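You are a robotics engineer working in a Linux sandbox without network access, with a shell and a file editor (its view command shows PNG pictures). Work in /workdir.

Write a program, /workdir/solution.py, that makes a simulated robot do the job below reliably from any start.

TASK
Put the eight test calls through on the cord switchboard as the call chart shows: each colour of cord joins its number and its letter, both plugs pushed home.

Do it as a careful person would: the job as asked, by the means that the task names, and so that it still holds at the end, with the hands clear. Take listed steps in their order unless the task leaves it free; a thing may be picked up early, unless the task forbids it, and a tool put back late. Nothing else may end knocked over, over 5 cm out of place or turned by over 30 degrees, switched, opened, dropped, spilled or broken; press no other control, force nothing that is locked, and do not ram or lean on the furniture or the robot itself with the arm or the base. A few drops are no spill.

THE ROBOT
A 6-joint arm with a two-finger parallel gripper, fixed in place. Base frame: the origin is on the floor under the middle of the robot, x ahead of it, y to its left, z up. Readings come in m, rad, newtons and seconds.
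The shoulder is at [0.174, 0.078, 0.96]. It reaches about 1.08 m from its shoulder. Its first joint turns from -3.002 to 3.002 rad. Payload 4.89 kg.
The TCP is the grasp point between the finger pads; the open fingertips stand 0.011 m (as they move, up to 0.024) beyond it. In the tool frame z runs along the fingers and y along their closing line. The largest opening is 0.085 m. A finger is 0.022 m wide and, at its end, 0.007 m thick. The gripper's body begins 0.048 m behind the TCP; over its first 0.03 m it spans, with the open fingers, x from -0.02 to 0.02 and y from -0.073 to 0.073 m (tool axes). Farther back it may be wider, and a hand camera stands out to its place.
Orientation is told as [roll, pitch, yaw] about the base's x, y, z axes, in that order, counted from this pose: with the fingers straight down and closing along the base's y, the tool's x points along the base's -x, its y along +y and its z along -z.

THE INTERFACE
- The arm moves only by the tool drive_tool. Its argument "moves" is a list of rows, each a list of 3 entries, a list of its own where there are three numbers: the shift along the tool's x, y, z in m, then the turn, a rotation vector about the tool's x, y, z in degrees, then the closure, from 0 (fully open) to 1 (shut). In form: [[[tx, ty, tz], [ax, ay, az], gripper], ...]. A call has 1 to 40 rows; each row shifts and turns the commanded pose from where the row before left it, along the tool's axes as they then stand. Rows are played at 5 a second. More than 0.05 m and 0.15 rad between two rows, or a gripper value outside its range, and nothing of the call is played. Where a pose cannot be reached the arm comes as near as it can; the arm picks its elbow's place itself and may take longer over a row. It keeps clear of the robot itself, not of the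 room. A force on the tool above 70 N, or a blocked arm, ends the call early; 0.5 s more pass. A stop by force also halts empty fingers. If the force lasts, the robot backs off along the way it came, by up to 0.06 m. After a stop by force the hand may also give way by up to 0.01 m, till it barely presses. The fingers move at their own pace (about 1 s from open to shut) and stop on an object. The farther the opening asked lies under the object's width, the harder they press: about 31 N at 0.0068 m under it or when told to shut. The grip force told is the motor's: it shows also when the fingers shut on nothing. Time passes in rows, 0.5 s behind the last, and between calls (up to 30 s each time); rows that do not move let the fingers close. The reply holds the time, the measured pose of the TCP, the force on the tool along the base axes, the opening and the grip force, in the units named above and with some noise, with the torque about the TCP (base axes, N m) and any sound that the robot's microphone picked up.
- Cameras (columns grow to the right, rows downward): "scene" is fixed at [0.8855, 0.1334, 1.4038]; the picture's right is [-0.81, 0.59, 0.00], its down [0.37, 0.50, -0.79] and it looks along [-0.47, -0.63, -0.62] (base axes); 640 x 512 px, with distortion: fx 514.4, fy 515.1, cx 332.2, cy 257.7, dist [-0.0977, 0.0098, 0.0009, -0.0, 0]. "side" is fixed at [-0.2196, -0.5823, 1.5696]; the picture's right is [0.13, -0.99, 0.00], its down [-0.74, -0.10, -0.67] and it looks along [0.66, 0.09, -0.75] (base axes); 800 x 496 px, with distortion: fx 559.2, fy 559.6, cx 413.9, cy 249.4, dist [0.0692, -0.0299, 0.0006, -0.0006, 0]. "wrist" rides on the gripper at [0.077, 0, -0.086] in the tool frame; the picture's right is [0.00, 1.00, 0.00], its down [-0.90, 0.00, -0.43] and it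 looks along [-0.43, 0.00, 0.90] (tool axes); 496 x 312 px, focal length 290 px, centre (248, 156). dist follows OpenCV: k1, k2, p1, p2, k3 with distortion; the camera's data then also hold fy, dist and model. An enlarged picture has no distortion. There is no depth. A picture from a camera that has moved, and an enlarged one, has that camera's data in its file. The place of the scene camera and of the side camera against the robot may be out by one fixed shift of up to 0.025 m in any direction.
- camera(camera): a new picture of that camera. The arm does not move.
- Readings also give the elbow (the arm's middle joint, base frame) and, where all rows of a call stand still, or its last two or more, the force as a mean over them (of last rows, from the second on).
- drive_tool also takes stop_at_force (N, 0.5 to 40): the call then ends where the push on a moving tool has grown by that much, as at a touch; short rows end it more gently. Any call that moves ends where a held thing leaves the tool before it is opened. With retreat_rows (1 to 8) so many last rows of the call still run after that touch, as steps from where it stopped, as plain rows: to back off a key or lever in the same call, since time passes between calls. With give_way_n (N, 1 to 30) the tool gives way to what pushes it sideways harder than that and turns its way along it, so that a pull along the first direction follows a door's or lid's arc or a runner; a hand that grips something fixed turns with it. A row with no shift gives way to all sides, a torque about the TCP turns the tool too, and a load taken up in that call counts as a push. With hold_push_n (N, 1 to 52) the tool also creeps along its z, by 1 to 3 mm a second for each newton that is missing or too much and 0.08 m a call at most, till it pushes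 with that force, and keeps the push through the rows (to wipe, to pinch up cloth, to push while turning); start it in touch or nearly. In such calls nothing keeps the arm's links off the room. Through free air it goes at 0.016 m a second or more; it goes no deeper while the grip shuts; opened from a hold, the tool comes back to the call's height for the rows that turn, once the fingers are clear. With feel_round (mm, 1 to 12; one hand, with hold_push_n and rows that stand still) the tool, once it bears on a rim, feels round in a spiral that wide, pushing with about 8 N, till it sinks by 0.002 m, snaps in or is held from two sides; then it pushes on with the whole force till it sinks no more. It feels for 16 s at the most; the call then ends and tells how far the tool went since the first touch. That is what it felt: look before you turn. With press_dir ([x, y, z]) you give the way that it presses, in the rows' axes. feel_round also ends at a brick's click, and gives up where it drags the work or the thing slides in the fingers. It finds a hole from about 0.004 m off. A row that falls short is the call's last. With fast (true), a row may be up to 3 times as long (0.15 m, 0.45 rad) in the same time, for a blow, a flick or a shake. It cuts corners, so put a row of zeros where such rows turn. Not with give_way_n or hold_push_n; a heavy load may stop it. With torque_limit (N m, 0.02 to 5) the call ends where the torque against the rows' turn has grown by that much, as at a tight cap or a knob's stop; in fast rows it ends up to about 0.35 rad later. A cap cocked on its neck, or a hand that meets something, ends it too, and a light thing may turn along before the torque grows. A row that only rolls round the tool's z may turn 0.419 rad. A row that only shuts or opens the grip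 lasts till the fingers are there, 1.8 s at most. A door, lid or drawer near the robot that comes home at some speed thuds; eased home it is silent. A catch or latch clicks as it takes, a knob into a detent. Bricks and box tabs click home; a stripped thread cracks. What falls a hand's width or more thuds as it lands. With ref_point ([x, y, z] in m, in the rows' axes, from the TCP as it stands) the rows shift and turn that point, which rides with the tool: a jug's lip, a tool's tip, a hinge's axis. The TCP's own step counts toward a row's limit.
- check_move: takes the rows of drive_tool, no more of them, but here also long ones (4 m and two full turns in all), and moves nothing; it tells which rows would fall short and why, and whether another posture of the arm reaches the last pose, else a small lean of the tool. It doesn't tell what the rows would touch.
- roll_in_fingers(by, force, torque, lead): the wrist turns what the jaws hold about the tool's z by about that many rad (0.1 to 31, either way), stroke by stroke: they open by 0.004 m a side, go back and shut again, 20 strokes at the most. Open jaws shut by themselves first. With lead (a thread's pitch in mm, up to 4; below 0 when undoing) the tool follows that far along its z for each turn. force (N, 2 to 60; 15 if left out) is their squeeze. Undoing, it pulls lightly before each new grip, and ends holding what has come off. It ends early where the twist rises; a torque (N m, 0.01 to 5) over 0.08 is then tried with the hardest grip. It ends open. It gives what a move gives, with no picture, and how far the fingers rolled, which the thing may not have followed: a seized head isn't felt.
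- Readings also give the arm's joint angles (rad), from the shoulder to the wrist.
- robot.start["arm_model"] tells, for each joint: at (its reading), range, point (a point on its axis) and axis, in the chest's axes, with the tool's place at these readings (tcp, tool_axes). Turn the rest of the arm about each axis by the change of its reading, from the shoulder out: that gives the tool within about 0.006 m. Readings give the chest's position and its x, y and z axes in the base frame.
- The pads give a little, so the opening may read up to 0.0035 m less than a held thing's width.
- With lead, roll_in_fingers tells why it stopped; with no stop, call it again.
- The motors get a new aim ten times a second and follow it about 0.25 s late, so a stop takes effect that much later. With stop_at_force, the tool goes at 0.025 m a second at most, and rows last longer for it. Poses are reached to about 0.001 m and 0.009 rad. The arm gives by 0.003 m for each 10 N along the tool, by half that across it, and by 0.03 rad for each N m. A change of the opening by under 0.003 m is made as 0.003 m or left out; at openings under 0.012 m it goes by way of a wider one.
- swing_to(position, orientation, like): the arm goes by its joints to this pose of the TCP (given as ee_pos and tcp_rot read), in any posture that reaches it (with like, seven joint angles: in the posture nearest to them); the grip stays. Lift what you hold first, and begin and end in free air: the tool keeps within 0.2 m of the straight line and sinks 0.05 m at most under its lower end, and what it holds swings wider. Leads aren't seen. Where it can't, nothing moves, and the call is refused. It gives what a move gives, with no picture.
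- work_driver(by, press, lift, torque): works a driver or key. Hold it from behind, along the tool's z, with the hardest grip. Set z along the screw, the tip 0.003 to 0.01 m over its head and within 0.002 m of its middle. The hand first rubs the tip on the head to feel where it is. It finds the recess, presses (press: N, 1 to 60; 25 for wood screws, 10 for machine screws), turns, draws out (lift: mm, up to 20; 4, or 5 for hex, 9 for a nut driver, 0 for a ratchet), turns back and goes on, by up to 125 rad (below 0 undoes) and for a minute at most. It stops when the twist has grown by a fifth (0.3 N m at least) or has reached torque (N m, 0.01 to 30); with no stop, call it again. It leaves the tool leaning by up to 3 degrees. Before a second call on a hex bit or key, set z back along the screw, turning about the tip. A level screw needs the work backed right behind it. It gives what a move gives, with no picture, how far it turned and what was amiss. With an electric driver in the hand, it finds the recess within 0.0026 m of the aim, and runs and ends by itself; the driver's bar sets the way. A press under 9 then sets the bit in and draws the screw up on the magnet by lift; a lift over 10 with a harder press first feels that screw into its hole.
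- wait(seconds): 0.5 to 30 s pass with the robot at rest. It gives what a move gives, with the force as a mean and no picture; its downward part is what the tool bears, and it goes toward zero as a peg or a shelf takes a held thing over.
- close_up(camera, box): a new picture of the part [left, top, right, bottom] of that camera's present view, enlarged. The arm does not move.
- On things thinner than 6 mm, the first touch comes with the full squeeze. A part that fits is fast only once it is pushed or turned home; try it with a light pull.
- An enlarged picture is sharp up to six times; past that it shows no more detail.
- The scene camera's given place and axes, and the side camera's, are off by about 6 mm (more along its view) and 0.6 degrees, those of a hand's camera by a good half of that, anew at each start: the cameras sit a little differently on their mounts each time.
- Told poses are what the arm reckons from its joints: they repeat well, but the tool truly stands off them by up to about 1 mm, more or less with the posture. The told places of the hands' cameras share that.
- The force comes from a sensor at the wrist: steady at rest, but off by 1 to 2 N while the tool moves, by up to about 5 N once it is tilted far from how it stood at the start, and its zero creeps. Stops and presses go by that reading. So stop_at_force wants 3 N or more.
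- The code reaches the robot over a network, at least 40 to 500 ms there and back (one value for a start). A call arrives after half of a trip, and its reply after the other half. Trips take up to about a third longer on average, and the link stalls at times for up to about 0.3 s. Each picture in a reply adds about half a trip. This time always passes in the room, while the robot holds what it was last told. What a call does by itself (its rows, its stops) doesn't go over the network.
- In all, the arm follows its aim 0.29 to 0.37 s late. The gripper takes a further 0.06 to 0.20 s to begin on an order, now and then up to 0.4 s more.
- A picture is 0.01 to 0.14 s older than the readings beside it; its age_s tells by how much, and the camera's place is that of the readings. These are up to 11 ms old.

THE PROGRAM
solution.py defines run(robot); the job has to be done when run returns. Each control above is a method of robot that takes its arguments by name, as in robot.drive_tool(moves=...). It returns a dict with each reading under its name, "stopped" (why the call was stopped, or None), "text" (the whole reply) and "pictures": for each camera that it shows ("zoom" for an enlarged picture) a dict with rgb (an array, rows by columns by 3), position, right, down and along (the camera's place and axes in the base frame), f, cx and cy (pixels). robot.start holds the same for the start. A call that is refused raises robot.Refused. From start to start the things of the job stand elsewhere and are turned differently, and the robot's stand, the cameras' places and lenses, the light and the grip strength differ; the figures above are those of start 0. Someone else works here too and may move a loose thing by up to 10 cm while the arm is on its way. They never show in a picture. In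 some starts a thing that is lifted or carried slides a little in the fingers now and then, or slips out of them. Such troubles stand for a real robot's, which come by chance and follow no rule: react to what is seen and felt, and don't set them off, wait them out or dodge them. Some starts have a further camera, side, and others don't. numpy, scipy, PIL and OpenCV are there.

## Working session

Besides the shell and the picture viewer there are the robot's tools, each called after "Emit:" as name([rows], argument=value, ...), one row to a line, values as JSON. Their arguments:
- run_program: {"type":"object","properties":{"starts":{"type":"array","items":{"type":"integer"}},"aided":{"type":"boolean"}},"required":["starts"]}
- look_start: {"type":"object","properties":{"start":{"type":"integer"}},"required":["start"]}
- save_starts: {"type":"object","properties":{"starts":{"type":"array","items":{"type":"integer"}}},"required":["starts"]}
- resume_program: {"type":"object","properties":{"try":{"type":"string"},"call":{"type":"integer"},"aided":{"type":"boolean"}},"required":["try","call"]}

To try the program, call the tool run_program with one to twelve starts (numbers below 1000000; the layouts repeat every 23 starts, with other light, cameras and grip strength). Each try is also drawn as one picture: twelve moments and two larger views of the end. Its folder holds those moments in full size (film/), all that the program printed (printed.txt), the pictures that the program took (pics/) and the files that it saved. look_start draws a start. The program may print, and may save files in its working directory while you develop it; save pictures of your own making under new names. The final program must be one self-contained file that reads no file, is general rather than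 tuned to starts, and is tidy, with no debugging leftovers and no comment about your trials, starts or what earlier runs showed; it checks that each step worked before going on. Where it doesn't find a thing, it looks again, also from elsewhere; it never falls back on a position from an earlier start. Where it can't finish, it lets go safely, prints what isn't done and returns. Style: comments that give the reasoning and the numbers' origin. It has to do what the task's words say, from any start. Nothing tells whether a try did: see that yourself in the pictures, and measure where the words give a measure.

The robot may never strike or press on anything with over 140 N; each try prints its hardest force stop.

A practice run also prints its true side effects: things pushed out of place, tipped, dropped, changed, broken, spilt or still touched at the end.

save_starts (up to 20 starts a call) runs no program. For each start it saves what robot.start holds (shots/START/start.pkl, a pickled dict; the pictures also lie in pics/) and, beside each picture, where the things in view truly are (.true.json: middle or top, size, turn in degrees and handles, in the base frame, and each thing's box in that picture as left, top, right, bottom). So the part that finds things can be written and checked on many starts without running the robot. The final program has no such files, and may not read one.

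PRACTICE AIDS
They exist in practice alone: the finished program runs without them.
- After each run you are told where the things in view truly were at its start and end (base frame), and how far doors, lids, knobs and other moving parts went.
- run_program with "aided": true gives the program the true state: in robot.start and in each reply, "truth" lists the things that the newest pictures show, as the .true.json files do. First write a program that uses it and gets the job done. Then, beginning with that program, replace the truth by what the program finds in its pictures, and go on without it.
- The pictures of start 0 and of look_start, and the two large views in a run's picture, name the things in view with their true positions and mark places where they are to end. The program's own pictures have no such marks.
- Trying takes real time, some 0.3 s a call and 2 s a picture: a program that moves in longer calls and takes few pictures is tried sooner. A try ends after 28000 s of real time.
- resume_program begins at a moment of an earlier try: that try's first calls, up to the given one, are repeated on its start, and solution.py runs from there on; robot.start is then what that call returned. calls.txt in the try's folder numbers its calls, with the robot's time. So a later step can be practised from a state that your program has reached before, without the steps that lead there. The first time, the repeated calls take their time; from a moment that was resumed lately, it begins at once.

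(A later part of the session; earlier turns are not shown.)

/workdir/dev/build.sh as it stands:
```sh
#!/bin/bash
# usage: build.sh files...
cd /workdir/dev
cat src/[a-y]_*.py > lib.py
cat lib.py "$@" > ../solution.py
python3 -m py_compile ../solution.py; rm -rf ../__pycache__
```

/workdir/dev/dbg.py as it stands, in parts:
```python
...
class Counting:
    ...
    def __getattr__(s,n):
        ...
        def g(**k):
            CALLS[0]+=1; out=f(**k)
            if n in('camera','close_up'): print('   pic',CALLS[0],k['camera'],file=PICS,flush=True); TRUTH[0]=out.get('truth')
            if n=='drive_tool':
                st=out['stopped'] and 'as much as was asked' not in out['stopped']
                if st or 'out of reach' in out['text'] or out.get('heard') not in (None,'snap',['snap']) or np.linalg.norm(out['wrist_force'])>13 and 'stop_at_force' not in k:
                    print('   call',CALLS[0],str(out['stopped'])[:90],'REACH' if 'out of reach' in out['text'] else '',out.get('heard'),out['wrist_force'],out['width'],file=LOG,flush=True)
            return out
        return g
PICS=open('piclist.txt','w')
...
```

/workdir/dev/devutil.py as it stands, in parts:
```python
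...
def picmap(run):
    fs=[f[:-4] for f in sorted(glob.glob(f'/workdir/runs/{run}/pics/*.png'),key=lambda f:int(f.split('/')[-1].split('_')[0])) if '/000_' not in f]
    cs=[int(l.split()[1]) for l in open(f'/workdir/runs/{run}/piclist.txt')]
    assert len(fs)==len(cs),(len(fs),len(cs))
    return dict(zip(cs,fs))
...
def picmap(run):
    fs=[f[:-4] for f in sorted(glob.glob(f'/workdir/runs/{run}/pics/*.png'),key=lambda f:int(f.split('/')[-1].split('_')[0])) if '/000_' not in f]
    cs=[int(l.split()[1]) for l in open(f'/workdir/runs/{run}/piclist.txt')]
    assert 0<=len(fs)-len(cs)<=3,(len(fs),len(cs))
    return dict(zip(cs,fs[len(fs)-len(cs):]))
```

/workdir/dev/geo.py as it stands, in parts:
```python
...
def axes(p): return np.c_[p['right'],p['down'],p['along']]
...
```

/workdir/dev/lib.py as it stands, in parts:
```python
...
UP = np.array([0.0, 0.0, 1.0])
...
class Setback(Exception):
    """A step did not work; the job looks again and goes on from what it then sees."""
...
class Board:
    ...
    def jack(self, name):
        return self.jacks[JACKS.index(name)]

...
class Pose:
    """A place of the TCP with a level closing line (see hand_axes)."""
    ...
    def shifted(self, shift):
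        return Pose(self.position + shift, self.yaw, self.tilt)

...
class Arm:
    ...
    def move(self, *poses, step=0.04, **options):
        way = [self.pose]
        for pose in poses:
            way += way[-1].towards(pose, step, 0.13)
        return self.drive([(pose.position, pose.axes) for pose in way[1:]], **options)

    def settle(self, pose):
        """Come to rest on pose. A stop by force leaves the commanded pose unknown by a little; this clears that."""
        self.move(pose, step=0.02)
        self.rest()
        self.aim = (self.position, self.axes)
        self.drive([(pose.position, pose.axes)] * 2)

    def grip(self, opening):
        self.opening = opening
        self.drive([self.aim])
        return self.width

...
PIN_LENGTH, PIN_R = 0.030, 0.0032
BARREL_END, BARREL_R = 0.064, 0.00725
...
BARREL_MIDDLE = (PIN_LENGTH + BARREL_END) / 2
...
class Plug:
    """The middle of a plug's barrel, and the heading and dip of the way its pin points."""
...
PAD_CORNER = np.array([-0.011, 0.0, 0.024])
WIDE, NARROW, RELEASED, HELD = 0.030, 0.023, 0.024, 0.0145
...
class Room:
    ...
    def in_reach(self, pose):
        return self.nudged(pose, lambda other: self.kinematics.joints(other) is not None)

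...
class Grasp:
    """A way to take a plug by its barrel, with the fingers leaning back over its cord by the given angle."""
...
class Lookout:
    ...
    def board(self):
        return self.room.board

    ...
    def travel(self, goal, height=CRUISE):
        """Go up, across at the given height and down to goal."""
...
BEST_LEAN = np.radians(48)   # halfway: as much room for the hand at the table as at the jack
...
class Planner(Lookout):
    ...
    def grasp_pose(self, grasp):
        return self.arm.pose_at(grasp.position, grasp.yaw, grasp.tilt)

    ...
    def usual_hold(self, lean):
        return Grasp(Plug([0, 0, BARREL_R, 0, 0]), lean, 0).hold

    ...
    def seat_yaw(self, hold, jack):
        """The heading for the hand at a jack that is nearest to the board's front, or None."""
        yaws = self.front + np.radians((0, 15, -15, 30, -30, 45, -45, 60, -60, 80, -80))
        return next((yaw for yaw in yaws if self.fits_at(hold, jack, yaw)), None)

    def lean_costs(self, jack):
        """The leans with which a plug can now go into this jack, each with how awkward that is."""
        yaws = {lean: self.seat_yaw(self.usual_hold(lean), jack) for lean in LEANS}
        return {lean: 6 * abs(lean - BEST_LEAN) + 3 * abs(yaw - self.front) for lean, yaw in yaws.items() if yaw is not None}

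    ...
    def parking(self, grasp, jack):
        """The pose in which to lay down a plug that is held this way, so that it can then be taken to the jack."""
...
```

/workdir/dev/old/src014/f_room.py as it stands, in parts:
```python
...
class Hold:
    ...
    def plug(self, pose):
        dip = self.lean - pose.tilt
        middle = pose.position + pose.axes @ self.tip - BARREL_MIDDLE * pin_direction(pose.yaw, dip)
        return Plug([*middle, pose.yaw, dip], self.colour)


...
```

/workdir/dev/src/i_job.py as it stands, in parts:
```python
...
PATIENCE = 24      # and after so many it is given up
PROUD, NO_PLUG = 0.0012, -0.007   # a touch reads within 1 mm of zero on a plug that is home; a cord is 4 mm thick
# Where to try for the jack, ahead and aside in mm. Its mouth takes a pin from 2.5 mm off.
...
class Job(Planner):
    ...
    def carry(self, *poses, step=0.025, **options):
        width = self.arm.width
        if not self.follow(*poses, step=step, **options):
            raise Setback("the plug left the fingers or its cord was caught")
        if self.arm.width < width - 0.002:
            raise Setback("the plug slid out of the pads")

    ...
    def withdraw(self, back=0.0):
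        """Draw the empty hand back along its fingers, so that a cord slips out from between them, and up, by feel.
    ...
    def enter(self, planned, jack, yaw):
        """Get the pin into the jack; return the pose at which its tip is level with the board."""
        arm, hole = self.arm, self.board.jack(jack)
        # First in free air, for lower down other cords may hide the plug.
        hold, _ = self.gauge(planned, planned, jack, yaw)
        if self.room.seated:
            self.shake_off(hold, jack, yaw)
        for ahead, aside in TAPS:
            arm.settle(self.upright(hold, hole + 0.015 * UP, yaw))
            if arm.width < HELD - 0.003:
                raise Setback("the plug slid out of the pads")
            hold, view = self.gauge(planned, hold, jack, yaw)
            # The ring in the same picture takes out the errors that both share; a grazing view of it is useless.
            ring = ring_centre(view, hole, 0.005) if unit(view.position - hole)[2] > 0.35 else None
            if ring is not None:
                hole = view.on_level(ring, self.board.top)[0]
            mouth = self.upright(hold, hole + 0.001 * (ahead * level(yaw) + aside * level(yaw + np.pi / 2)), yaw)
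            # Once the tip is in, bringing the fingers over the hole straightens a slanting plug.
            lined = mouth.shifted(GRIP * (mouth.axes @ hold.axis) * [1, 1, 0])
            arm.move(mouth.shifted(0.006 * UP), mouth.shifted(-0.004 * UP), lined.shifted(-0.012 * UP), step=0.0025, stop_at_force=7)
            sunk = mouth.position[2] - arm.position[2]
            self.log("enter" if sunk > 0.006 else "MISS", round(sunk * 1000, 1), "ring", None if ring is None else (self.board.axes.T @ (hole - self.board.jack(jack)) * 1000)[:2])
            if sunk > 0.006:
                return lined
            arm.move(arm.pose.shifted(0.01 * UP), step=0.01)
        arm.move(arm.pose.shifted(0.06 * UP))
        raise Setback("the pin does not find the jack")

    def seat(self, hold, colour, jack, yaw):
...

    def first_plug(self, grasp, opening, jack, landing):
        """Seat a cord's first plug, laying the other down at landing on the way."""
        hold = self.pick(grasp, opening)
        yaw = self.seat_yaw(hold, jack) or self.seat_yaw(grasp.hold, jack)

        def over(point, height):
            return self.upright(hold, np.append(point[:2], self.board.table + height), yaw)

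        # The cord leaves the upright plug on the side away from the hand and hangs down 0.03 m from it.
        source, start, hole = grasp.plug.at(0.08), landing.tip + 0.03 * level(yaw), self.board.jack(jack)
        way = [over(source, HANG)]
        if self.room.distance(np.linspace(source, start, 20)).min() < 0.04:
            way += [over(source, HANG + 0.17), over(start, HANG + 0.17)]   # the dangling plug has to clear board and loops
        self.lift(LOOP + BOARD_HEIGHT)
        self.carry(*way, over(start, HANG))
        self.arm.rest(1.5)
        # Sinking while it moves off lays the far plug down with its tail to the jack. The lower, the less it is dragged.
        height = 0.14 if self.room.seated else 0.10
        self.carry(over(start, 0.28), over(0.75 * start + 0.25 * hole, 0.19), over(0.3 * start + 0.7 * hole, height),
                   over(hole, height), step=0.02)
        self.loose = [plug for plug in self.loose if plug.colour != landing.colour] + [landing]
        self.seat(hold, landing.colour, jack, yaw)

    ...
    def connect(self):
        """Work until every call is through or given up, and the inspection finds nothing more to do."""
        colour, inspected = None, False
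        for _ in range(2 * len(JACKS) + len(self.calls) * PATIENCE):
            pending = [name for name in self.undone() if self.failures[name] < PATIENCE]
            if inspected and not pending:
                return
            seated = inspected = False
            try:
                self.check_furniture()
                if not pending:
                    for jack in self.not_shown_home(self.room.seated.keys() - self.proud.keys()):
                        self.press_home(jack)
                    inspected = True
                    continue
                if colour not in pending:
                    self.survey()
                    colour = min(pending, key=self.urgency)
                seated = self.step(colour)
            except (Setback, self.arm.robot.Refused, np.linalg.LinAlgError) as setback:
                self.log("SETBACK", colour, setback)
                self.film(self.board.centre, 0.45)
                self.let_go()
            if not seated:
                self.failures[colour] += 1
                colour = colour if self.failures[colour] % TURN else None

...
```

View /workdir/dev/m0.png

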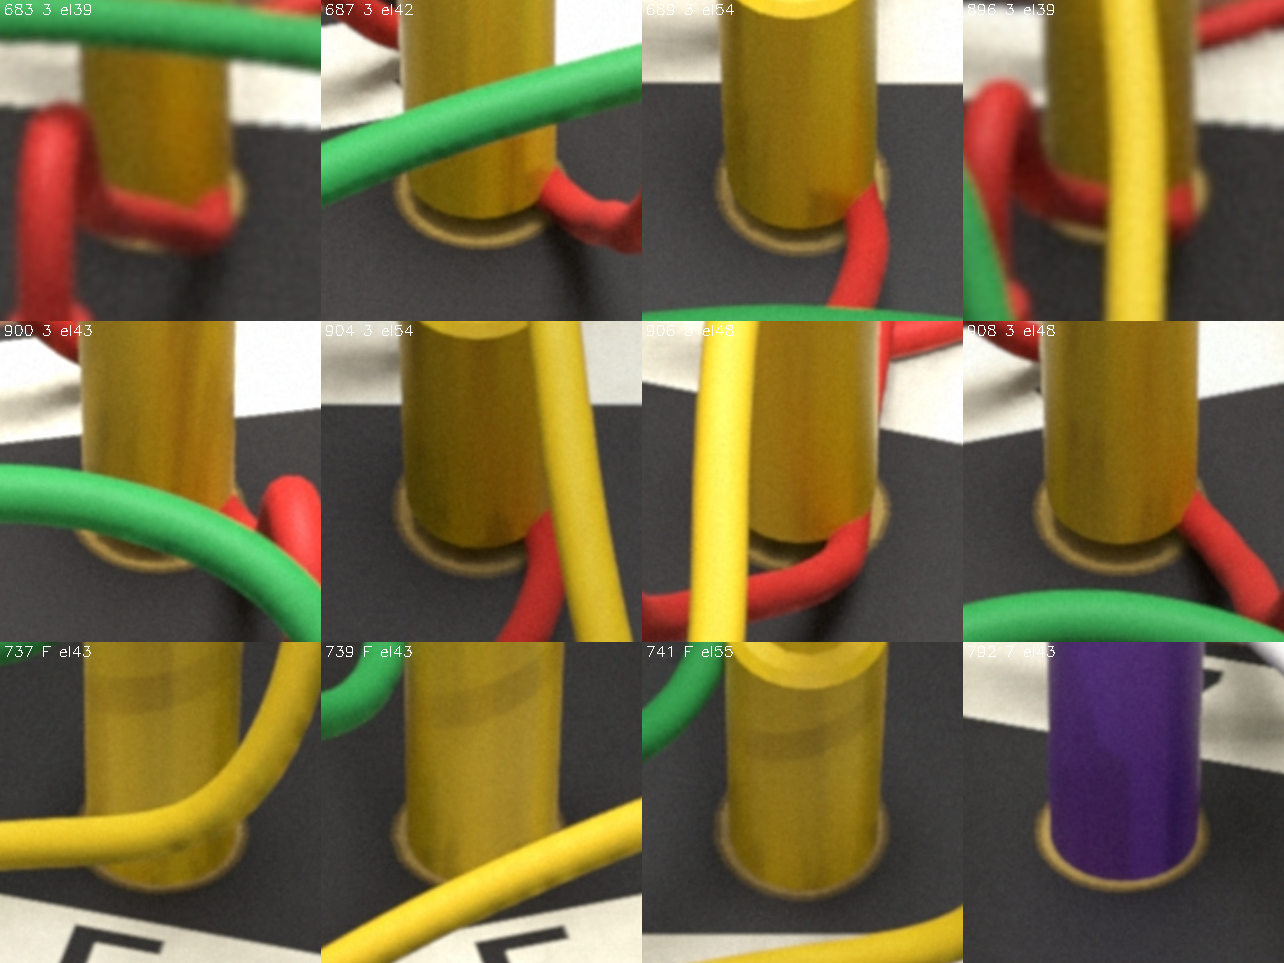

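```bash
cd /workdir/dev; python3 - <<'EOF'
p='src/i_job.py'; s=open(p).read()
a=s.index('        sunk = mouth.position[2] - arm.position[2]\n        self.log("push"'); b=s.index('    def first_plug(')
s=s[:a]+'''        self.log("push", round((mouth.position[2] - arm.position[2]) * 1000, 1), round(arm.force[2]), arm.reading.get("heard"), "lean %.0f" % np.degrees(hold.lean))
        arm.move(mouth.shifted((arm.position[2] - mouth.position[2]) * UP))
        arm.grip(RELEASED)
        self.origin = None
        self.room.seated[jack] = colour
        self.press_home(jack, latched=arm.clicks > clicks)
        if jack not in self.room.seated:
            raise Setback("the plug did not stay in its jack")

    def press_home(self, jack, latched=False):
        """Feel with the open hand, which is at this jack, whether its plug is home, stands proud or is not there.

        The fingertips go on the barrel's rear, round the cord. They press hard on a plug that has not clicked or stands proud.
        A click alone is no proof, for a plug also latches with another cord squashed under its barrel."""
        arm, here = self.arm, self.arm.pose
        rear = self.board.jack(jack) + (BARREL_END - PIN_LENGTH) * UP
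        home = Pose(rear - here.axes @ (PAD_CORNER * [-1, 1, 1]), here.yaw, here.tilt)

        def push(force):
            arm.settle(home.shifted(0.016 * UP))
            arm.grip(0.0085)
            # The arm gives by 1 mm for each 2 N, so it has to aim that much deeper.
            arm.move(home.shifted(-(0.008 + force / 2000) * UP), step=0.003, stop_at_force=force)
            height = arm.position[2] - home.position[2]
            self.log("PRESS" if force > 20 else "  touch", jack, self.board.axes.T @ (arm.position - home.position) * 1000, arm.reading.get("heard"), arm.width)
            arm.move(home.shifted(height * UP))
            arm.grip(RELEASED)
            return height

        high = push(5)
        for _ in range(3):
            if high < NO_PLUG or latched and high < PROUD:
                break
            push(40)
            high, latched = push(5), True
        self.withdraw(0.09)
        self.proud.pop(jack, None)
        if high < NO_PLUG:
            del self.room.seated[jack]
        elif high > PROUD:
            self.proud[jack] = high

    def return_to(self, jack):
        """Bring the open hand to the plug that stands in this jack, and tell how it would grasp it there."""
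        leans = self.lean_costs(jack) or {BEST_LEAN: 0}
        lean = min(leans, key=leans.get)
        middle = self.board.jack(jack) + (self.proud.get(jack, 0) + BARREL_MIDDLE - PIN_LENGTH) * UP
        yaw = self.seat_yaw(self.usual_hold(lean), jack) or self.front
        grasp = Grasp(Plug([*middle, yaw, np.pi / 2], self.room.seated[jack]), lean, self.board.top)
        pose = self.grasp_pose(grasp).shifted(0.02 * UP)
        self.arm.opening = RELEASED
        self.travel(self.room.in_reach(pose.shifted(-0.06 * pose.axes[:, 2])), 0.25)
        self.arm.move(pose, step=0.02)
        return grasp

    def reseat(self, jack):
        """Draw out a plug that will not go home and seat it anew. One that holds fast is pressed again instead."""
        arm, grasp = self.arm, self.return_to(jack)
        pose, refuge = self.grasp_pose(grasp), self.parking(grasp, jack)[0]
        arm.move(pose, step=0.005, stop_at_force=8)
        # The board itself begins to lift at about 30 N.
        if abs(arm.grip(0) - HELD) < 0.001 and arm.move(pose.shifted(0.06 * UP), step=0.005, stop_at_force=20):
            del self.room.seated[jack], self.proud[jack]
            self.origin = refuge
            self.carry(pose.shifted(0.15 * UP))
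            self.seat(grasp.hold, grasp.plug.colour, jack, grasp.yaw)
        else:
            self.log("  reseat", arm.width, arm.force, (arm.position - pose.position) * 1000)
            arm.move(pose, step=0.005, stop_at_force=8)
            arm.grip(RELEASED)
            self.press_home(jack)

'''+s[b:]
s=s.replace('''self.proud.keys()):
                        self.press_home(jack)
''','''self.proud.keys()):
                        self.return_to(jack)
                        self.press_home(jack)
''')
s=s.replace("PROUD, NO_PLUG = 0.0012, -0.007","PROUD, NO_PLUG = 0.0016, -0.007")
open(p,'w').write(s)
p='dbg.py'; s=open(p).read()
s=s.replace("""            return out
        return g""","""            return out
        return g""")
open(p,'w').write(s)
EOF
./build.sh order.py dbg.py; grep -n "standing\|make_sure\|back_off" src/*.py; cat order.py
```

```text
FILM=True; PATIENCE=8
```

Emit:
run_program(starts=[26,28,29,30,31,33,34,36,39,48,37,38], aided=true)

```text
start 26: the program ran to its end; ended at 1602 s after 735 calls; force stops 0; side effects: none; picture: runs/029_start26/film.png
truly, at the start (base frame, m): red patch cord middle [0.126, -0.798, 0.743]; red patch plug middle [0.197, -0.697, 0.747], turned -46.0 degrees; red patch plug middle [0.228, -0.728, 0.747], turned 135.0 degrees; blue patch cord middle [0.696, -0.312, 0.744]; blue patch plug middle [0.6, -0.386, 0.747], turned 136.0 degrees; blue patch plug middle [0.628, -0.417, 0.747], turned 141.0 degrees; yellow patch cord middle [0.231, -0.931, 0.743]; yellow patch plug middle [0.31, -0.835, 0.747], turned 131.0 degrees; yellow patch plug middle [0.338, -0.869, 0.747], turned -50.0 degrees; green patch cord middle [0.516, -0.311, 0.743]; green patch plug middle [0.411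, -0.38, 0.747], turned -48.0 degrees; green patch plug middle [0.443, -0.409, 0.747], turned -48.0 degrees; white patch cord middle [0.755, -0.323, 0.743]; white patch plug middle [0.688, -0.427, 0.747], turned 155.0 degrees; white patch plug middle [0.728, -0.444, 0.747], turned 158.0 degrees; orange patch cord middle [0.163, -0.848, 0.743]
truly, at the end (base frame, m): red patch cord middle [0.522, -0.562, 0.877]; red patch plug middle [0.465, -0.509, 0.807], turned 43.0 degrees; red patch plug middle [0.572, -0.505, 0.807], turned -47.0 degrees; blue patch cord middle [0.583, -0.501, 0.823]; blue patch plug middle [0.524, -0.454, 0.807], turned 81.0 degrees; blue patch plug middle [0.543, -0.532, 0.807], turned 133.0 degrees; yellow patch cord middle [0.463, -0.625, 0.859]; yellow patch plug middle [0.513, -0.56, 0.807], turned -50.0 degrees; yellow patch plug middle [0.378, -0.591, 0.807], turned -101.0 degrees; green patch cord middle [0.456, -0.575, 0.862]; green patch plug middle [0.495, -0.481, 0.807], turned 132.0 degrees; green patch plug middle [0.484, -0.587, 0.807], turned -67.0 degrees; white patch cord middle [0.405, -0.684, 0.845]; white patch plug middle [0.32, -0.645, 0.807], turned 45.0 degrees; white patch plug middle [0.455, -0.614, 0.807], turned 130.0 degrees; orange patch cord middle [0.476, -0.609, 0.824]
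All eight calls are put through.
16 t1602 {'fetch': 1, 'PRESS': 1} 1 ['gre:fingers came dow']

start 28: the program ran to its end; ended at 1579 s after 688 calls; force stops 0; side effects: none; picture: runs/029_start28/film.png
truly, at the start (base frame, m): red patch cord middle [0.194, -0.784, 0.743]; red patch plug middle [0.265, -0.684, 0.747], turned -46.0 degrees; red patch plug middle [0.296, -0.715, 0.747], turned 134.0 degrees; blue patch cord middle [0.76, -0.457, 0.746]; blue patch plug middle [0.647, -0.504, 0.747], turned 121.0 degrees; blue patch plug middle [0.67, -0.542, 0.747], turned -59.0 degrees; yellow patch cord middle [0.268, -0.918, 0.743]; yellow patch plug middle [0.358, -0.834, 0.747], turned 123.0 degrees; yellow patch plug middle [0.382, -0.87, 0.747], turned -57.0 degrees; green patch cord middle [0.671, -0.184, 0.743]; green patch plug middle [0.572, -0.259, 0.747], turned -43.0 degrees; green patch plug middle [0.604, -0.288, 0.747], turned 137.0 degrees; white patch cord middle [0.838, -0.371, 0.743]; white patch plug middle [0.739, -0.446, 0.747], turned -42.0 degrees; white patch plug middle [0.772, -0.476, 0.747], turned 138.0 degrees; orange patch cord middle [0.344, -0.807, 0.743]
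truly, at the end (base frame, m): red patch cord middle [0.535, -0.524, 0.859]; red patch plug middle [0.474, -0.471, 0.807], turned 44.0 degrees; red patch plug middle [0.58, -0.463, 0.807], turned -45.0 degrees; blue patch cord middle [0.595, -0.468, 0.841]; blue patch plug middle [0.552, -0.491, 0.807], turned 83.0 degrees; blue patch plug middle [0.53, -0.414, 0.807], turned 137.0 degrees; yellow patch cord middle [0.477, -0.589, 0.856]; yellow patch plug middle [0.524, -0.52, 0.807], turned -49.0 degrees; yellow patch plug middle [0.391, -0.557, 0.807], turned -103.0 degrees; green patch cord middle [0.541, -0.519, 0.826]; green patch plug middle [0.497, -0.549, 0.807], turned 98.0 degrees; green patch plug middle [0.502, -0.443, 0.807], turned 132.0 degrees; white patch cord middle [0.435, -0.639, 0.869]; white patch plug middle [0.469, -0.577, 0.807], turned 137.0 degrees; white patch plug middle [0.335, -0.615, 0.807], turned -171.0 degrees; orange patch cord middle [0.505, -0.562, 0.851]
All eight calls are put through.
16 t1579 {} 0 []

start 29: the program ran to its end; ended at 1747 s after 721 calls; force stops 0; side effects: none; picture: runs/029_start29/film.png
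truly, at the start (base frame, m): red patch cord middle [0.13, -0.77, 0.743]; red patch plug middle [0.206, -0.672, 0.747], turned -48.0 degrees; red patch plug middle [0.235, -0.705, 0.747], turned 133.0 degrees; blue patch cord middle [0.708, -0.32, 0.743]; blue patch plug middle [0.61, -0.396, 0.747], turned 139.0 degrees; blue patch plug middle [0.643, -0.425, 0.747], turned 139.0 degrees; yellow patch cord middle [0.256, -0.915, 0.745]; yellow patch plug middle [0.364, -0.852, 0.747], turned 114.0 degrees; yellow patch plug middle [0.377, -0.894, 0.748], turned 146.0 degrees; green patch cord middle [0.605, -0.206, 0.743]; green patch plug middle [0.501, -0.274, 0.747], turned -47.0 degrees; green patch plug middle [0.531, -0.306, 0.747], turned 134.0 degrees; white patch cord middle [0.769, -0.348, 0.743]; white patch plug middle [0.691, -0.444, 0.747], turned -29.0 degrees; white patch plug middle [0.729, -0.465, 0.747], turned 151.0 degrees; orange patch cord middle [0.286, -0.898, 0.743]
truly, at the end (base frame, m): red patch cord middle [0.484, -0.518, 0.872]; red patch plug middle [0.425, -0.468, 0.807], turned 47.0 degrees; red patch plug middle [0.53, -0.456, 0.807], turned -43.0 degrees; blue patch cord middle [0.546, -0.46, 0.823]; blue patch plug middle [0.479, -0.409, 0.807], turned 71.0 degrees; blue patch plug middle [0.503, -0.485, 0.807], turned 139.0 degrees; yellow patch cord middle [0.431, -0.574, 0.843]; yellow patch plug middle [0.476, -0.515, 0.807], turned -45.0 degrees; yellow patch plug middle [0.344, -0.556, 0.807], turned -96.0 degrees; green patch cord middle [0.506, -0.51, 0.824]; green patch plug middle [0.452, -0.438, 0.807], turned 83.0 degrees; green patch plug middle [0.449, -0.544, 0.807], turned 138.0 degrees; white patch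 cord middle [0.372, -0.641, 0.837]; white patch plug middle [0.29, -0.616, 0.807], turned 48.0 degrees; white patch plug middle [0.422, -0.574, 0.807], turned 132.0 degrees; orange patch cord middle [0.462, -0.572, 0.843]
All eight calls are put through.
16 t1747 {'fetch': 1, '  SHAKE stopped': 1} 0 []

start 30: the program ran to its end; ended at 1708 s after 802 calls; force stops 0; side effects: none; picture: runs/029_start30/film.png
truly, at the start (base frame, m): red patch cord middle [0.251, -0.83, 0.743]; red patch plug middle [0.304, -0.719, 0.747], turned -36.0 degrees; red patch plug middle [0.34, -0.745, 0.747], turned 144.0 degrees; blue patch cord middle [0.805, -0.361, 0.743]; blue patch plug middle [0.703, -0.431, 0.747], turned 135.0 degrees; blue patch plug middle [0.734, -0.462, 0.747], turned 135.0 degrees; yellow patch cord middle [0.423, -0.888, 0.743]; yellow patch plug middle [0.484, -0.78, 0.747], turned 141.0 degrees; yellow patch plug middle [0.518, -0.808, 0.747], turned -40.0 degrees; green patch cord middle [0.723, -0.257, 0.744]; green patch plug middle [0.605, -0.301, 0.747], turned 117.0 degrees; green patch plug middle [0.626, -0.331, 0.747], turned 124.0 degrees; white patch cord middle [0.801, -0.467, 0.743]; white patch plug middle [0.709, -0.551, 0.747], turned -38.0 degrees; white patch plug middle [0.744, -0.578, 0.747], turned 143.0 degrees; orange patch cord middle [0.298, -0.913, 0.743]
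truly, at the end (base frame, m): red patch cord middle [0.59, -0.546, 0.83]; red patch plug middle [0.622, -0.49, 0.807], turned -48.0 degrees; red patch plug middle [0.516, -0.499, 0.807], turned -100.0 degrees; blue patch cord middle [0.633, -0.487, 0.818]; blue patch plug middle [0.572, -0.442, 0.807], turned 58.0 degrees; blue patch plug middle [0.594, -0.519, 0.807], turned 139.0 degrees; yellow patch cord middle [0.513, -0.618, 0.86]; yellow patch plug middle [0.433, -0.586, 0.807], turned 32.0 degrees; yellow patch plug middle [0.567, -0.548, 0.808], turned -44.0 degrees; green patch cord middle [0.601, -0.548, 0.85]; green patch plug middle [0.544, -0.471, 0.807], turned 46.0 degrees; green patch plug middle [0.539, -0.577, 0.807], turned 133.0 degrees; white patch cord middle [0.466, -0.672, 0.843]; white patch plug middle [0.378, -0.644, 0.807], turned 84.0 degrees; white patch plug middle [0.511, -0.606, 0.807], turned 131.0 degrees; orange patch cord middle [0.542, -0.589, 0.834]
All eight calls are put through.
16 t1708 {'PRESS': 1, 'fetch': 5} 1 ['yel:plug left finger']

start 31: the program ran to its end; ended at 1706 s after 737 calls; force stops 0; side effects: none; picture: runs/029_start31/film.png
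truly, at the start (base frame, m): red patch cord middle [0.107, -0.787, 0.743]; red patch plug middle [0.191, -0.697, 0.747], turned -54.0 degrees; red patch plug middle [0.218, -0.732, 0.747], turned 127.0 degrees; blue patch cord middle [0.7, -0.317, 0.743]; blue patch plug middle [0.605, -0.396, 0.747], turned 140.0 degrees; blue patch plug middle [0.638, -0.424, 0.747], turned 140.0 degrees; yellow patch cord middle [0.397, -0.878, 0.743]; yellow patch plug middle [0.393, -0.754, 0.747], turned 172.0 degrees; yellow patch plug middle [0.437, -0.76, 0.747], turned -9.0 degrees; green patch cord middle [0.599, -0.215, 0.743]; green patch plug middle [0.496, -0.284, 0.747], turned -47.0 degrees; green patch plug middle [0.527, -0.315, 0.747], turned 134.0 degrees; white patch cord middle [0.775, -0.459, 0.743]; white patch plug middle [0.663, -0.512, 0.747], turned -55.0 degrees; white patch plug middle [0.688, -0.548, 0.747], turned 125.0 degrees; orange patch cord middle [0.215, -0.919, 0.743]
truly, at the end (base frame, m): red patch cord middle [0.459, -0.503, 0.87]; red patch plug middle [0.395, -0.46, 0.807], turned 54.0 degrees; red patch plug middle [0.498, -0.436, 0.807], turned -36.0 degrees; blue patch cord middle [0.514, -0.439, 0.823]; blue patch plug middle [0.441, -0.395, 0.807], turned 91.0 degrees; blue patch plug middle [0.475, -0.468, 0.807], turned 146.0 degrees; yellow patch cord middle [0.418, -0.576, 0.85]; yellow patch plug middle [0.452, -0.501, 0.807], turned -39.0 degrees; yellow patch plug middle [0.325, -0.558, 0.807], turned -97.0 degrees; green patch cord middle [0.479, -0.494, 0.83]; green patch plug middle [0.428, -0.533, 0.807], turned 147.0 degrees; green patch plug middle [0.418, -0.427, 0.807], turned -89.0 degrees; white patch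 cord middle [0.366, -0.642, 0.862]; white patch plug middle [0.278, -0.623, 0.807], turned 89.0 degrees; white patch plug middle [0.405, -0.566, 0.807], turned 145.0 degrees; orange patch cord middle [0.438, -0.549, 0.838]
All eight calls are put through.
16 t1706 {'fetch': 2, 'PRESS': 1} 0 []

start 33: the program ran to its end; ended at 1501 s after 675 calls; force stops 0; side effects: none; picture: runs/029_start33/film.png
truly, at the start (base frame, m): red patch cord middle [0.194, -0.638, 0.743]; red patch plug middle [0.268, -0.54, 0.747], turned -52.0 degrees; red patch plug middle [0.298, -0.572, 0.747], turned 152.0 degrees; blue patch cord middle [0.774, -0.188, 0.743]; blue patch plug middle [0.672, -0.259, 0.747], turned 135.0 degrees; blue patch plug middle [0.703, -0.29, 0.747], turned 135.0 degrees; yellow patch cord middle [0.374, -0.766, 0.743]; yellow patch plug middle [0.417, -0.649, 0.747], turned 150.0 degrees; yellow patch plug middle [0.455, -0.672, 0.747], turned -31.0 degrees; green patch cord middle [0.663, -0.015, 0.743]; green patch plug middle [0.581, -0.108, 0.747], turned -34.0 degrees; green patch plug middle [0.619, -0.131, 0.747], turned 149.0 degrees; white patch cord middle [0.828, -0.306, 0.743]; white patch plug middle [0.719, -0.364, 0.747], turned -52.0 degrees; white patch plug middle [0.746, -0.399, 0.747], turned 128.0 degrees; orange patch cord middle [0.252, -0.728, 0.743]
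truly, at the end (base frame, m): red patch cord middle [0.557, -0.38, 0.877]; red patch plug middle [0.493, -0.336, 0.807], turned 51.0 degrees; red patch plug middle [0.597, -0.316, 0.807], turned -39.0 degrees; blue patch cord middle [0.607, -0.313, 0.822]; blue patch plug middle [0.542, -0.273, 0.807], turned 88.0 degrees; blue patch plug middle [0.572, -0.348, 0.807], turned 144.0 degrees; yellow patch cord middle [0.507, -0.452, 0.862]; yellow patch plug middle [0.547, -0.379, 0.807], turned -42.0 degrees; yellow patch plug middle [0.418, -0.429, 0.807], turned -93.0 degrees; green patch cord middle [0.576, -0.375, 0.827]; green patch plug middle [0.518, -0.304, 0.807], turned 88.0 degrees; green patch plug middle [0.523, -0.41, 0.807], turned 143.0 degrees; white patch cord middle [0.456, -0.516, 0.854]; white patch plug middle [0.368, -0.492, 0.807], turned 88.0 degrees; white patch plug middle [0.498, -0.442, 0.807], turned 137.0 degrees; orange patch cord middle [0.533, -0.422, 0.85]
All eight calls are put through.
16 t1501 {} 0 []

start 34: the program ran to its end; ended at 2243 s after 980 calls; force stops 0; side effects: none; picture: runs/029_start34/film.png
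truly, at the start (base frame, m): red patch cord middle [0.27, -0.739, 0.743]; red patch plug middle [0.33, -0.631, 0.747], turned -40.0 degrees; red patch plug middle [0.364, -0.659, 0.747], turned 141.0 degrees; blue patch cord middle [0.813, -0.377, 0.743]; blue patch plug middle [0.703, -0.434, 0.747], turned 128.0 degrees; blue patch plug middle [0.73, -0.469, 0.747], turned 128.0 degrees; yellow patch cord middle [0.48, -0.811, 0.743]; yellow patch plug middle [0.519, -0.693, 0.747], turned 152.0 degrees; yellow patch plug middle [0.558, -0.714, 0.747], turned -28.0 degrees; green patch cord middle [0.742, -0.14, 0.743]; green patch plug middle [0.637, -0.205, 0.747], turned -49.0 degrees; green patch plug middle [0.666, -0.238, 0.747], turned 132.0 degrees; white patch cord middle [0.961, -0.334, 0.743]; white patch plug middle [0.838, -0.345, 0.747], turned -76.0 degrees; white patch plug middle [0.85, -0.39, 0.747], turned -72.0 degrees; orange patch cord middle [0.315, -0.812, 0.743]
truly, at the end (base frame, m): red patch cord middle [0.611, -0.435, 0.852]; red patch plug middle [0.548, -0.384, 0.807], turned 53.0 degrees; red patch plug middle [0.654, -0.377, 0.807], turned -47.0 degrees; blue patch cord middle [0.672, -0.383, 0.835]; blue patch plug middle [0.605, -0.328, 0.807], turned 82.0 degrees; blue patch plug middle [0.625, -0.406, 0.807], turned 135.0 degrees; yellow patch cord middle [0.553, -0.501, 0.845]; yellow patch plug middle [0.597, -0.433, 0.807], turned -50.0 degrees; yellow patch plug middle [0.462, -0.468, 0.807], turned -133.0 degrees; green patch cord middle [0.602, -0.446, 0.828]; green patch plug middle [0.568, -0.462, 0.807], turned 114.0 degrees; green patch plug middle [0.576, -0.356, 0.807], turned 131.0 degrees; white patch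 cord middle [0.499, -0.555, 0.837]; white patch plug middle [0.54, -0.49, 0.808], turned 170.0 degrees; white patch plug middle [0.405, -0.524, 0.807], turned -162.0 degrees; orange patch cord middle [0.572, -0.484, 0.83]
All eight calls are put through.
16 t2243 {'MISS': 8, 'fetch': 2, 'PRESS': 1} 5 ['whi:pin does not fin', 'whi:no loose white p', 'whi:no loose white p', 'whi:no loose white p', 'whi:no loose white p']

start 36: the program ran to its end; ended at 1818 s after 762 calls; force stops 0; side effects: none; picture: runs/029_start36/film.png
truly, at the start (base frame, m): red patch cord middle [0.044, -0.792, 0.743]; red patch plug middle [0.115, -0.69, 0.747], turned -45.0 degrees; red patch plug middle [0.146, -0.721, 0.747], turned 135.0 degrees; blue patch cord middle [0.632, -0.33, 0.743]; blue patch plug middle [0.53, -0.4, 0.747], turned 135.0 degrees; blue patch plug middle [0.561, -0.431, 0.747], turned 135.0 degrees; yellow patch cord middle [0.166, -0.902, 0.743]; yellow patch plug middle [0.239, -0.802, 0.747], turned 134.0 degrees; yellow patch plug middle [0.269, -0.834, 0.747], turned -46.0 degrees; green patch cord middle [0.522, -0.203, 0.744]; green patch plug middle [0.416, -0.267, 0.747], turned 130.0 degrees; green patch plug middle [0.445, -0.299, 0.747], turned 134.0 degrees; white patch cord middle [0.724, -0.384, 0.743]; white patch plug middle [0.626, -0.461, 0.747], turned -42.0 degrees; white patch plug middle [0.659, -0.49, 0.747], turned 138.0 degrees; orange patch cord middle [0.113, -0.838, 0.743]
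truly, at the end (base frame, m): red patch cord middle [0.398, -0.513, 0.857]; red patch plug middle [0.333, -0.471, 0.807], turned 55.0 degrees; red patch plug middle [0.436, -0.446, 0.807], turned -38.0 degrees; blue patch cord middle [0.45, -0.446, 0.823]; blue patch plug middle [0.379, -0.405, 0.807], turned 56.0 degrees; blue patch plug middle [0.413, -0.478, 0.807], turned 147.0 degrees; yellow patch cord middle [0.352, -0.587, 0.858]; yellow patch plug middle [0.39, -0.511, 0.807], turned -40.0 degrees; yellow patch plug middle [0.264, -0.569, 0.807], turned -103.0 degrees; green patch cord middle [0.426, -0.501, 0.861]; green patch plug middle [0.356, -0.438, 0.807], turned 91.0 degrees; green patch plug middle [0.367, -0.544, 0.807], turned 140.0 degrees; white patch cord middle [0.301, -0.658, 0.847]; white patch plug middle [0.218, -0.635, 0.807], turned 63.0 degrees; white patch plug middle [0.344, -0.577, 0.808], turned 139.0 degrees; orange patch cord middle [0.376, -0.559, 0.835]
All eight calls are put through.
16 t1818 {'fetch': 4, 'MISS': 1} 1 ['pur:fingers did not ']

start 39: the program ran to its end; ended at 1925 s after 756 calls; force stops 0; side effects: none; picture: runs/029_start39/film.png
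truly, at the start (base frame, m): red patch cord middle [0.245, -0.861, 0.748]; red patch plug middle [0.307, -0.757, 0.747], turned 153.0 degrees; red patch plug middle [0.334, -0.783, 0.747], turned 128.0 degrees; blue patch cord middle [0.846, -0.34, 0.743]; blue patch plug middle [0.744, -0.41, 0.747], turned 135.0 degrees; blue patch plug middle [0.775, -0.441, 0.747], turned 135.0 degrees; yellow patch cord middle [0.416, -0.861, 0.743]; yellow patch plug middle [0.494, -0.765, 0.747], turned 132.0 degrees; yellow patch plug middle [0.522, -0.798, 0.747], turned -49.0 degrees; green patch cord middle [0.708, -0.253, 0.743]; green patch plug middle [0.601, -0.314, 0.747], turned -51.0 degrees; green patch plug middle [0.629, -0.348, 0.747], turned 130.0 degrees; white patch cord middle [0.902, -0.513, 0.743]; white patch plug middle [0.804, -0.588, 0.747], turned -43.0 degrees; white patch plug middle [0.836, -0.618, 0.747], turned 138.0 degrees; orange patch cord middle [0.265, -0.899, 0.743]
truly, at the end (base frame, m): red patch cord middle [0.567, -0.571, 0.863]; red patch plug middle [0.528, -0.507, 0.807], turned -76.0 degrees; red patch plug middle [0.632, -0.523, 0.807], turned 129.0 degrees; blue patch cord middle [0.645, -0.53, 0.824]; blue patch plug middle [0.595, -0.464, 0.807], turned 35.0 degrees; blue patch plug middle [0.599, -0.544, 0.807], turned 124.0 degrees; yellow patch cord middle [0.51, -0.609, 0.836]; yellow patch plug middle [0.565, -0.566, 0.807], turned -61.0 degrees; yellow patch plug middle [0.427, -0.572, 0.807], turned -111.0 degrees; green patch cord middle [0.586, -0.565, 0.828]; green patch plug middle [0.532, -0.588, 0.807], turned 93.0 degrees; green patch plug middle [0.561, -0.485, 0.807], turned 119.0 degrees; white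 patch cord middle [0.444, -0.657, 0.829]; white patch plug middle [0.359, -0.615, 0.807], turned 125.0 degrees; white patch plug middle [0.498, -0.609, 0.807], turned -177.0 degrees; orange patch cord middle [0.536, -0.613, 0.863]
All eight calls are put through.
16 t1925 {'fetch': 4, 'MISS': 1} 1 ['whi:plug is no longe']

start 48: the program ran to its end; ended at 1753 s after 800 calls; force stops 0; side effects: none; picture: runs/029_start48/film.png
truly, at the start (base frame, m): red patch cord middle [0.174, -0.737, 0.743]; red patch plug middle [0.25, -0.64, 0.747], turned -49.0 degrees; red patch plug middle [0.279, -0.673, 0.747], turned 132.0 degrees; blue patch cord middle [0.786, -0.254, 0.744]; blue patch plug middle [0.69, -0.327, 0.747], turned -43.0 degrees; blue patch plug middle [0.719, -0.362, 0.747], turned -40.0 degrees; yellow patch cord middle [0.283, -0.846, 0.744]; yellow patch plug middle [0.372, -0.763, 0.747], turned 127.0 degrees; yellow patch plug middle [0.4, -0.797, 0.747], turned 123.0 degrees; green patch cord middle [0.567, -0.163, 0.742]; green patch plug middle [0.496, -0.265, 0.747], turned 156.0 degrees; green patch plug middle [0.536, -0.283, 0.747], turned 156.0 degrees; white patch cord middle [0.85, -0.312, 0.743]; white patch plug middle [0.744, -0.376, 0.747], turned -50.0 degrees; white patch plug middle [0.772, -0.409, 0.747], turned 131.0 degrees; orange patch cord middle [0.253, -0.796, 0.744]
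truly, at the end (base frame, m): red patch cord middle [0.616, -0.486, 0.829]; red patch plug middle [0.549, -0.451, 0.807], turned 79.0 degrees; red patch plug middle [0.655, -0.455, 0.807], turned -55.0 degrees; blue patch cord middle [0.673, -0.459, 0.829]; blue patch plug middle [0.611, -0.401, 0.807], turned 75.0 degrees; blue patch plug middle [0.624, -0.48, 0.807], turned 133.0 degrees; yellow patch cord middle [0.542, -0.577, 0.847]; yellow patch plug middle [0.456, -0.527, 0.807], turned 3.0 degrees; yellow patch plug middle [0.594, -0.505, 0.807], turned -142.0 degrees; green patch cord middle [0.618, -0.497, 0.827]; green patch plug middle [0.58, -0.426, 0.807], turned 5.0 degrees; green patch plug middle [0.563, -0.531, 0.807], turned 115.0 degrees; white patch cord middle [0.471, -0.625, 0.837]; white patch plug middle [0.394, -0.578, 0.807], turned 3.0 degrees; white patch plug middle [0.532, -0.556, 0.807], turned 124.0 degrees; orange patch cord middle [0.564, -0.547, 0.845]
All eight calls are put through.
16 t1753 {'PRESS': 4, 'fetch': 1, 'MISS': 3} 0 []

start 37: the program ran to its end; ended at 1996 s after 869 calls; force stops 0; side effects: none; picture: runs/029_start37/film.png
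truly, at the start (base frame, m): red patch cord middle [0.229, -0.828, 0.743]; red patch plug middle [0.294, -0.724, 0.747], turned -43.0 degrees; red patch plug middle [0.327, -0.753, 0.747], turned 138.0 degrees; blue patch cord middle [0.792, -0.351, 0.743]; blue patch plug middle [0.703, -0.437, 0.747], turned 145.0 degrees; blue patch plug middle [0.739, -0.463, 0.747], turned 145.0 degrees; yellow patch cord middle [0.352, -0.93, 0.743]; yellow patch plug middle [0.424, -0.829, 0.747], turned 135.0 degrees; yellow patch plug middle [0.454, -0.86, 0.747], turned -46.0 degrees; green patch cord middle [0.704, -0.228, 0.743]; green patch plug middle [0.608, -0.306, 0.747], turned -41.0 degrees; green patch plug middle [0.641, -0.335, 0.747], turned 139.0 degrees; white patch cord middle [0.851, -0.479, 0.743]; white patch plug middle [0.81, -0.596, 0.747], turned -10.0 degrees; white patch plug middle [0.853, -0.603, 0.747], turned 171.0 degrees; orange patch cord middle [0.27, -0.902, 0.743]
truly, at the end (base frame, m): red patch cord middle [0.637, -0.598, 0.87]; red patch plug middle [0.675, -0.54, 0.807], turned -44.0 degrees; red patch plug middle [0.57, -0.55, 0.807], turned -82.0 degrees; blue patch cord middle [0.683, -0.533, 0.815]; blue patch plug middle [0.624, -0.492, 0.807], turned 83.0 degrees; blue patch plug middle [0.648, -0.569, 0.807], turned 138.0 degrees; yellow patch cord middle [0.574, -0.666, 0.861]; yellow patch plug middle [0.62, -0.598, 0.807], turned -46.0 degrees; yellow patch plug middle [0.487, -0.637, 0.807], turned -111.0 degrees; green patch cord middle [0.639, -0.596, 0.83]; green patch plug middle [0.593, -0.627, 0.807], turned 104.0 degrees; green patch plug middle [0.597, -0.521, 0.807], turned 133.0 degrees; white patch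 cord middle [0.63, -0.697, 0.786]; white patch plug middle [0.565, -0.656, 0.807], turned 137.0 degrees; white patch plug middle [0.765, -0.626, 0.747], turned 113.0 degrees; orange patch cord middle [0.604, -0.705, 0.784]
Not done: white 5-H, orange 6-D, purple 7-E.
13 t1996 {'MISS': 1, 'fetch': 1, 'PRESS': 1} 24 ['ora:no way to take h', 'ora:no way to take h', 'ora:no way to take h', 'ora:no way to take h', 'whi:no way to take h']

start 38: the program ran to its end; ended at 1544 s after 707 calls; force stops 0; side effects: none; picture: runs/029_start38/film.png
truly, at the start (base frame, m): red patch cord middle [0.131, -0.788, 0.743]; red patch plug middle [0.204, -0.688, 0.747], turned -47.0 degrees; red patch plug middle [0.234, -0.72, 0.747], turned 134.0 degrees; blue patch cord middle [0.703, -0.33, 0.743]; blue patch plug middle [0.601, -0.4, 0.747], turned 135.0 degrees; blue patch plug middle [0.632, -0.431, 0.747], turned 135.0 degrees; yellow patch cord middle [0.246, -0.923, 0.743]; yellow patch plug middle [0.322, -0.825, 0.747], turned 132.0 degrees; yellow patch plug middle [0.351, -0.858, 0.747], turned -48.0 degrees; green patch cord middle [0.583, -0.169, 0.743]; green patch plug middle [0.493, -0.255, 0.747], turned -36.0 degrees; green patch plug middle [0.529, -0.28, 0.747], turned 144.0 degrees; white patch cord middle [0.796, -0.369, 0.743]; white patch plug middle [0.696, -0.443, 0.747], turned -43.0 degrees; white patch plug middle [0.728, -0.473, 0.747], turned 137.0 degrees; orange patch cord middle [0.175, -0.89, 0.743]
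truly, at the end (base frame, m): red patch cord middle [0.477, -0.541, 0.877]; red patch plug middle [0.429, -0.479, 0.807], turned 33.0 degrees; red patch plug middle [0.535, -0.492, 0.807], turned -57.0 degrees; blue patch cord middle [0.549, -0.5, 0.824]; blue patch plug middle [0.496, -0.434, 0.807], turned 35.0 degrees; blue patch plug middle [0.502, -0.515, 0.807], turned 123.0 degrees; yellow patch cord middle [0.411, -0.591, 0.86]; yellow patch plug middle [0.468, -0.537, 0.807], turned -58.0 degrees; yellow patch plug middle [0.33, -0.545, 0.807], turned -94.0 degrees; green patch cord middle [0.498, -0.52, 0.83]; green patch plug middle [0.463, -0.456, 0.807], turned -2.0 degrees; green patch plug middle [0.435, -0.559, 0.807], turned 128.0 degrees; white patch cord middle [0.348, -0.643, 0.835]; white patch plug middle [0.263, -0.59, 0.807], turned 2.0 degrees; white patch plug middle [0.402, -0.581, 0.807], turned 121.0 degrees; orange patch cord middle [0.428, -0.574, 0.831]
All eight calls are put through.
16 t1544 {'PRESS': 1, 'fetch': 1} 0 []
```

```bash
cd /workdir/dev; grep -v "raise\|pregrasp\|gauge\|furniture\|touch\|grip\|enter\|push" ../runs/029_start37/log.txt | sed 's/np.float64//g' | cut -c1-150 | awk 'NR>5' | head -60; python3 - <<'EOF'
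from devutil import *
run='029_start37'; m=picmap(run)
P=[l.split() for l in open(f'../runs/{run}/piclist.txt')]
sc=[int(p[1]) for p in P if p[2]=='scene']; print(sc)
EOF
```

```text
[42 t72] located green [([0.228, 0.129], -178, 0), ([0.227, 0.173], -178, 0)]
[42 t72] plans [('B', (0.51), [0.35, 0.03]), ('4', (0.33), [0.21, -0.2])]
[42 t72] direct B [50.0, 0.0] 0.03
[77 t153] located green [([0.373, 0.06], 34, 11)]
[77 t153] direct 4 [50.0, 0.0] 0.03
[116 t247] survey red0.76 red0.66 blu0.83 blu0.82 yel0.76 yel0.73 whi0.70 whi0.68 ora0.77 ora0.72 pur0.78 pur0.75 bla0.96 bla0.77 covered set()
[120 t258] located orange [([-0.242, -0.007], 1, 0), ([-0.243, 0.037], 1, 0)]
[120 t258] plans [('6', (0.17), [0.17, -0.14]), ('D', (0.13), [0.24, 0.16])]
[120 t258] direct 6 [35.0, -15.0] 0.03
[158 t360] located orange [([0.17, -0.11], -3, 0)]
[158 t360] SETBACK orange no way to take hold of a orange plug
[166 t372] located orange [([0.17, -0.109], -2, 0)]
[166 t372] SETBACK orange no way to take hold of a orange plug
[174 t383] located orange [([0.17, -0.109], -2, 0)]
[174 t383] SETBACK orange no way to take hold of a orange plug
[182 t395] located orange [([0.17, -0.109], -2, 0)]
[182 t395] SETBACK orange no way to take hold of a orange plug
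[204 t446] survey red0.76 red0.74 blu0.82 blu0.82 yel0.77 yel0.74 whi0.73 whi0.72 ora0.37 pur0.80 pur0.75 bla0.91 bla0.75 covered {'orange'}
[208 t458] located blue [([0.203, -0.033], -171, 0), ([0.197, 0.011], -172, 0)]
[208 t458] plans [('2', (0.94), [0.35, -0.01]), ('A', (0.84), [0.39, -0.01])]
[208 t458] direct 2 [50.0, 0.0] 0.03
[229 t527] MISS -0.0 ring None
[252 t572] located blue [([0.331, -0.041], 15, 0)]
[252 t572] direct A [35.0, 0.0] 0.03
[293 t673] survey red0.74 red0.72 yel0.76 yel0.75 whi0.71 whi0.69 ora0.71 pur0.80 pur0.76 bla0.93 bla0.75 covered {'orange'}
[297 t681] located black [([-0.203, 0.201], -8, 0), ([-0.209, 0.157], -8, 0)]
[297 t681] plans [('G', (0.14), [0.1, 0.18]), ('8', (0.13), [-0.26, 0.18])]
[297 t681] direct G [50.0, 0.0] 0.03
[334 t775] located black [([0.056, 0.18], 54, 21)]
[334 t775] direct 8 [50.0, 0.0] 0.03
[375 t872] survey red0.77 red0.74 yel0.74 yel0.67 whi0.74 whi0.72 ora0.74 pur0.79 pur0.74 covered {'orange'}
[379 t879] located white [([0.161, -0.191], -145, 1), ([0.185, -0.228], -145, 2)]
[379 t879] plans [('5', (0.15), [0.2, -0.16]), ('H', (0.11), [0.06, 0.18])]
[379 t879] direct 5 [35.0, 0.0] 0.03
[416 t980] located white [([0.18, -0.181], -23, 0)]
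[416 t980] SETBACK white no way to take hold of a white plug
[424 t991] located white [([0.181, -0.18], -23, 0)]
[424 t991] SETBACK white no way to take hold of a white plug
[432 t1004] located white [([0.18, -0.181], -23, 0)]
[432 t1004] SETBACK white no way to take hold of a white plug
[440 t1015] located white [([0.18, -0.181], -23, 0)]
[440 t1015] SETBACK white no way to take hold of a white plug
[456 t1046] survey red0.76 red0.72 yel0.74 yel0.74 whi0.77 ora0.69 pur0.79 pur0.78 covered {'orange', 'white'}
[460 t1058] located yellow [([-0.207, -0.052], -2, 0), ([-0.208, -0.096], -2, 0)]
[460 t1058] plans [('3', (0.46), [0.24, -0.21]), ('F', (0.09), [0.16, 0.16])]
[460 t1058] fetch [-20.0, 0.0] 0.03 
[460 t1058] fetch to [-0.2, -0.02] -22
[480 t1113] located yellow [([-0.209, -0.109], -22, 0), ([-0.192, -0.012], -14, 0)]
[480 t1113] plans [('3', (0.46), [0.24, -0.21]), ('F', (0.09), [0.16, 0.16])]
[480 t1113] direct 3 [60.0, -8.0] 0.03
[519 t1224] located yellow [([0.255, -0.22], -33, 0)]
[519 t1224] direct F [35.0, 0.0] 0.03
[562 t1343] survey red0.76 red0.70 whi0.76 ora0.65 pur0.79 pur0.76 covered {'orange', 'white'}
[566 t1352] located purple [([0.201, 0.053], 178, 0), ([0.203, 0.097], 178, 0)]
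[566 t1352] plans [('7', (0.1), [0.13, -0.14]), ('E', (0.09), [0.2, 0.16])]
[566 t1352] direct 7 [50.0, 0.0] 0.03
[603 t1454] located purple [([0.127, -0.115], 9, -25)]
[603 t1454] SETBACK purple no way to take hold of a purple plug
[611 t1465] located purple [([0.131, -0.118], 8, -9)]
[611 t1465] SETBACK purple no way to take hold of a purple plug
[1, 159, 167, 175, 183, 417, 425, 433, 441, 604, 612, 620, 628, 747, 755, 763, 771, 791, 799, 807, 815, 835, 843, 851, 859]
```

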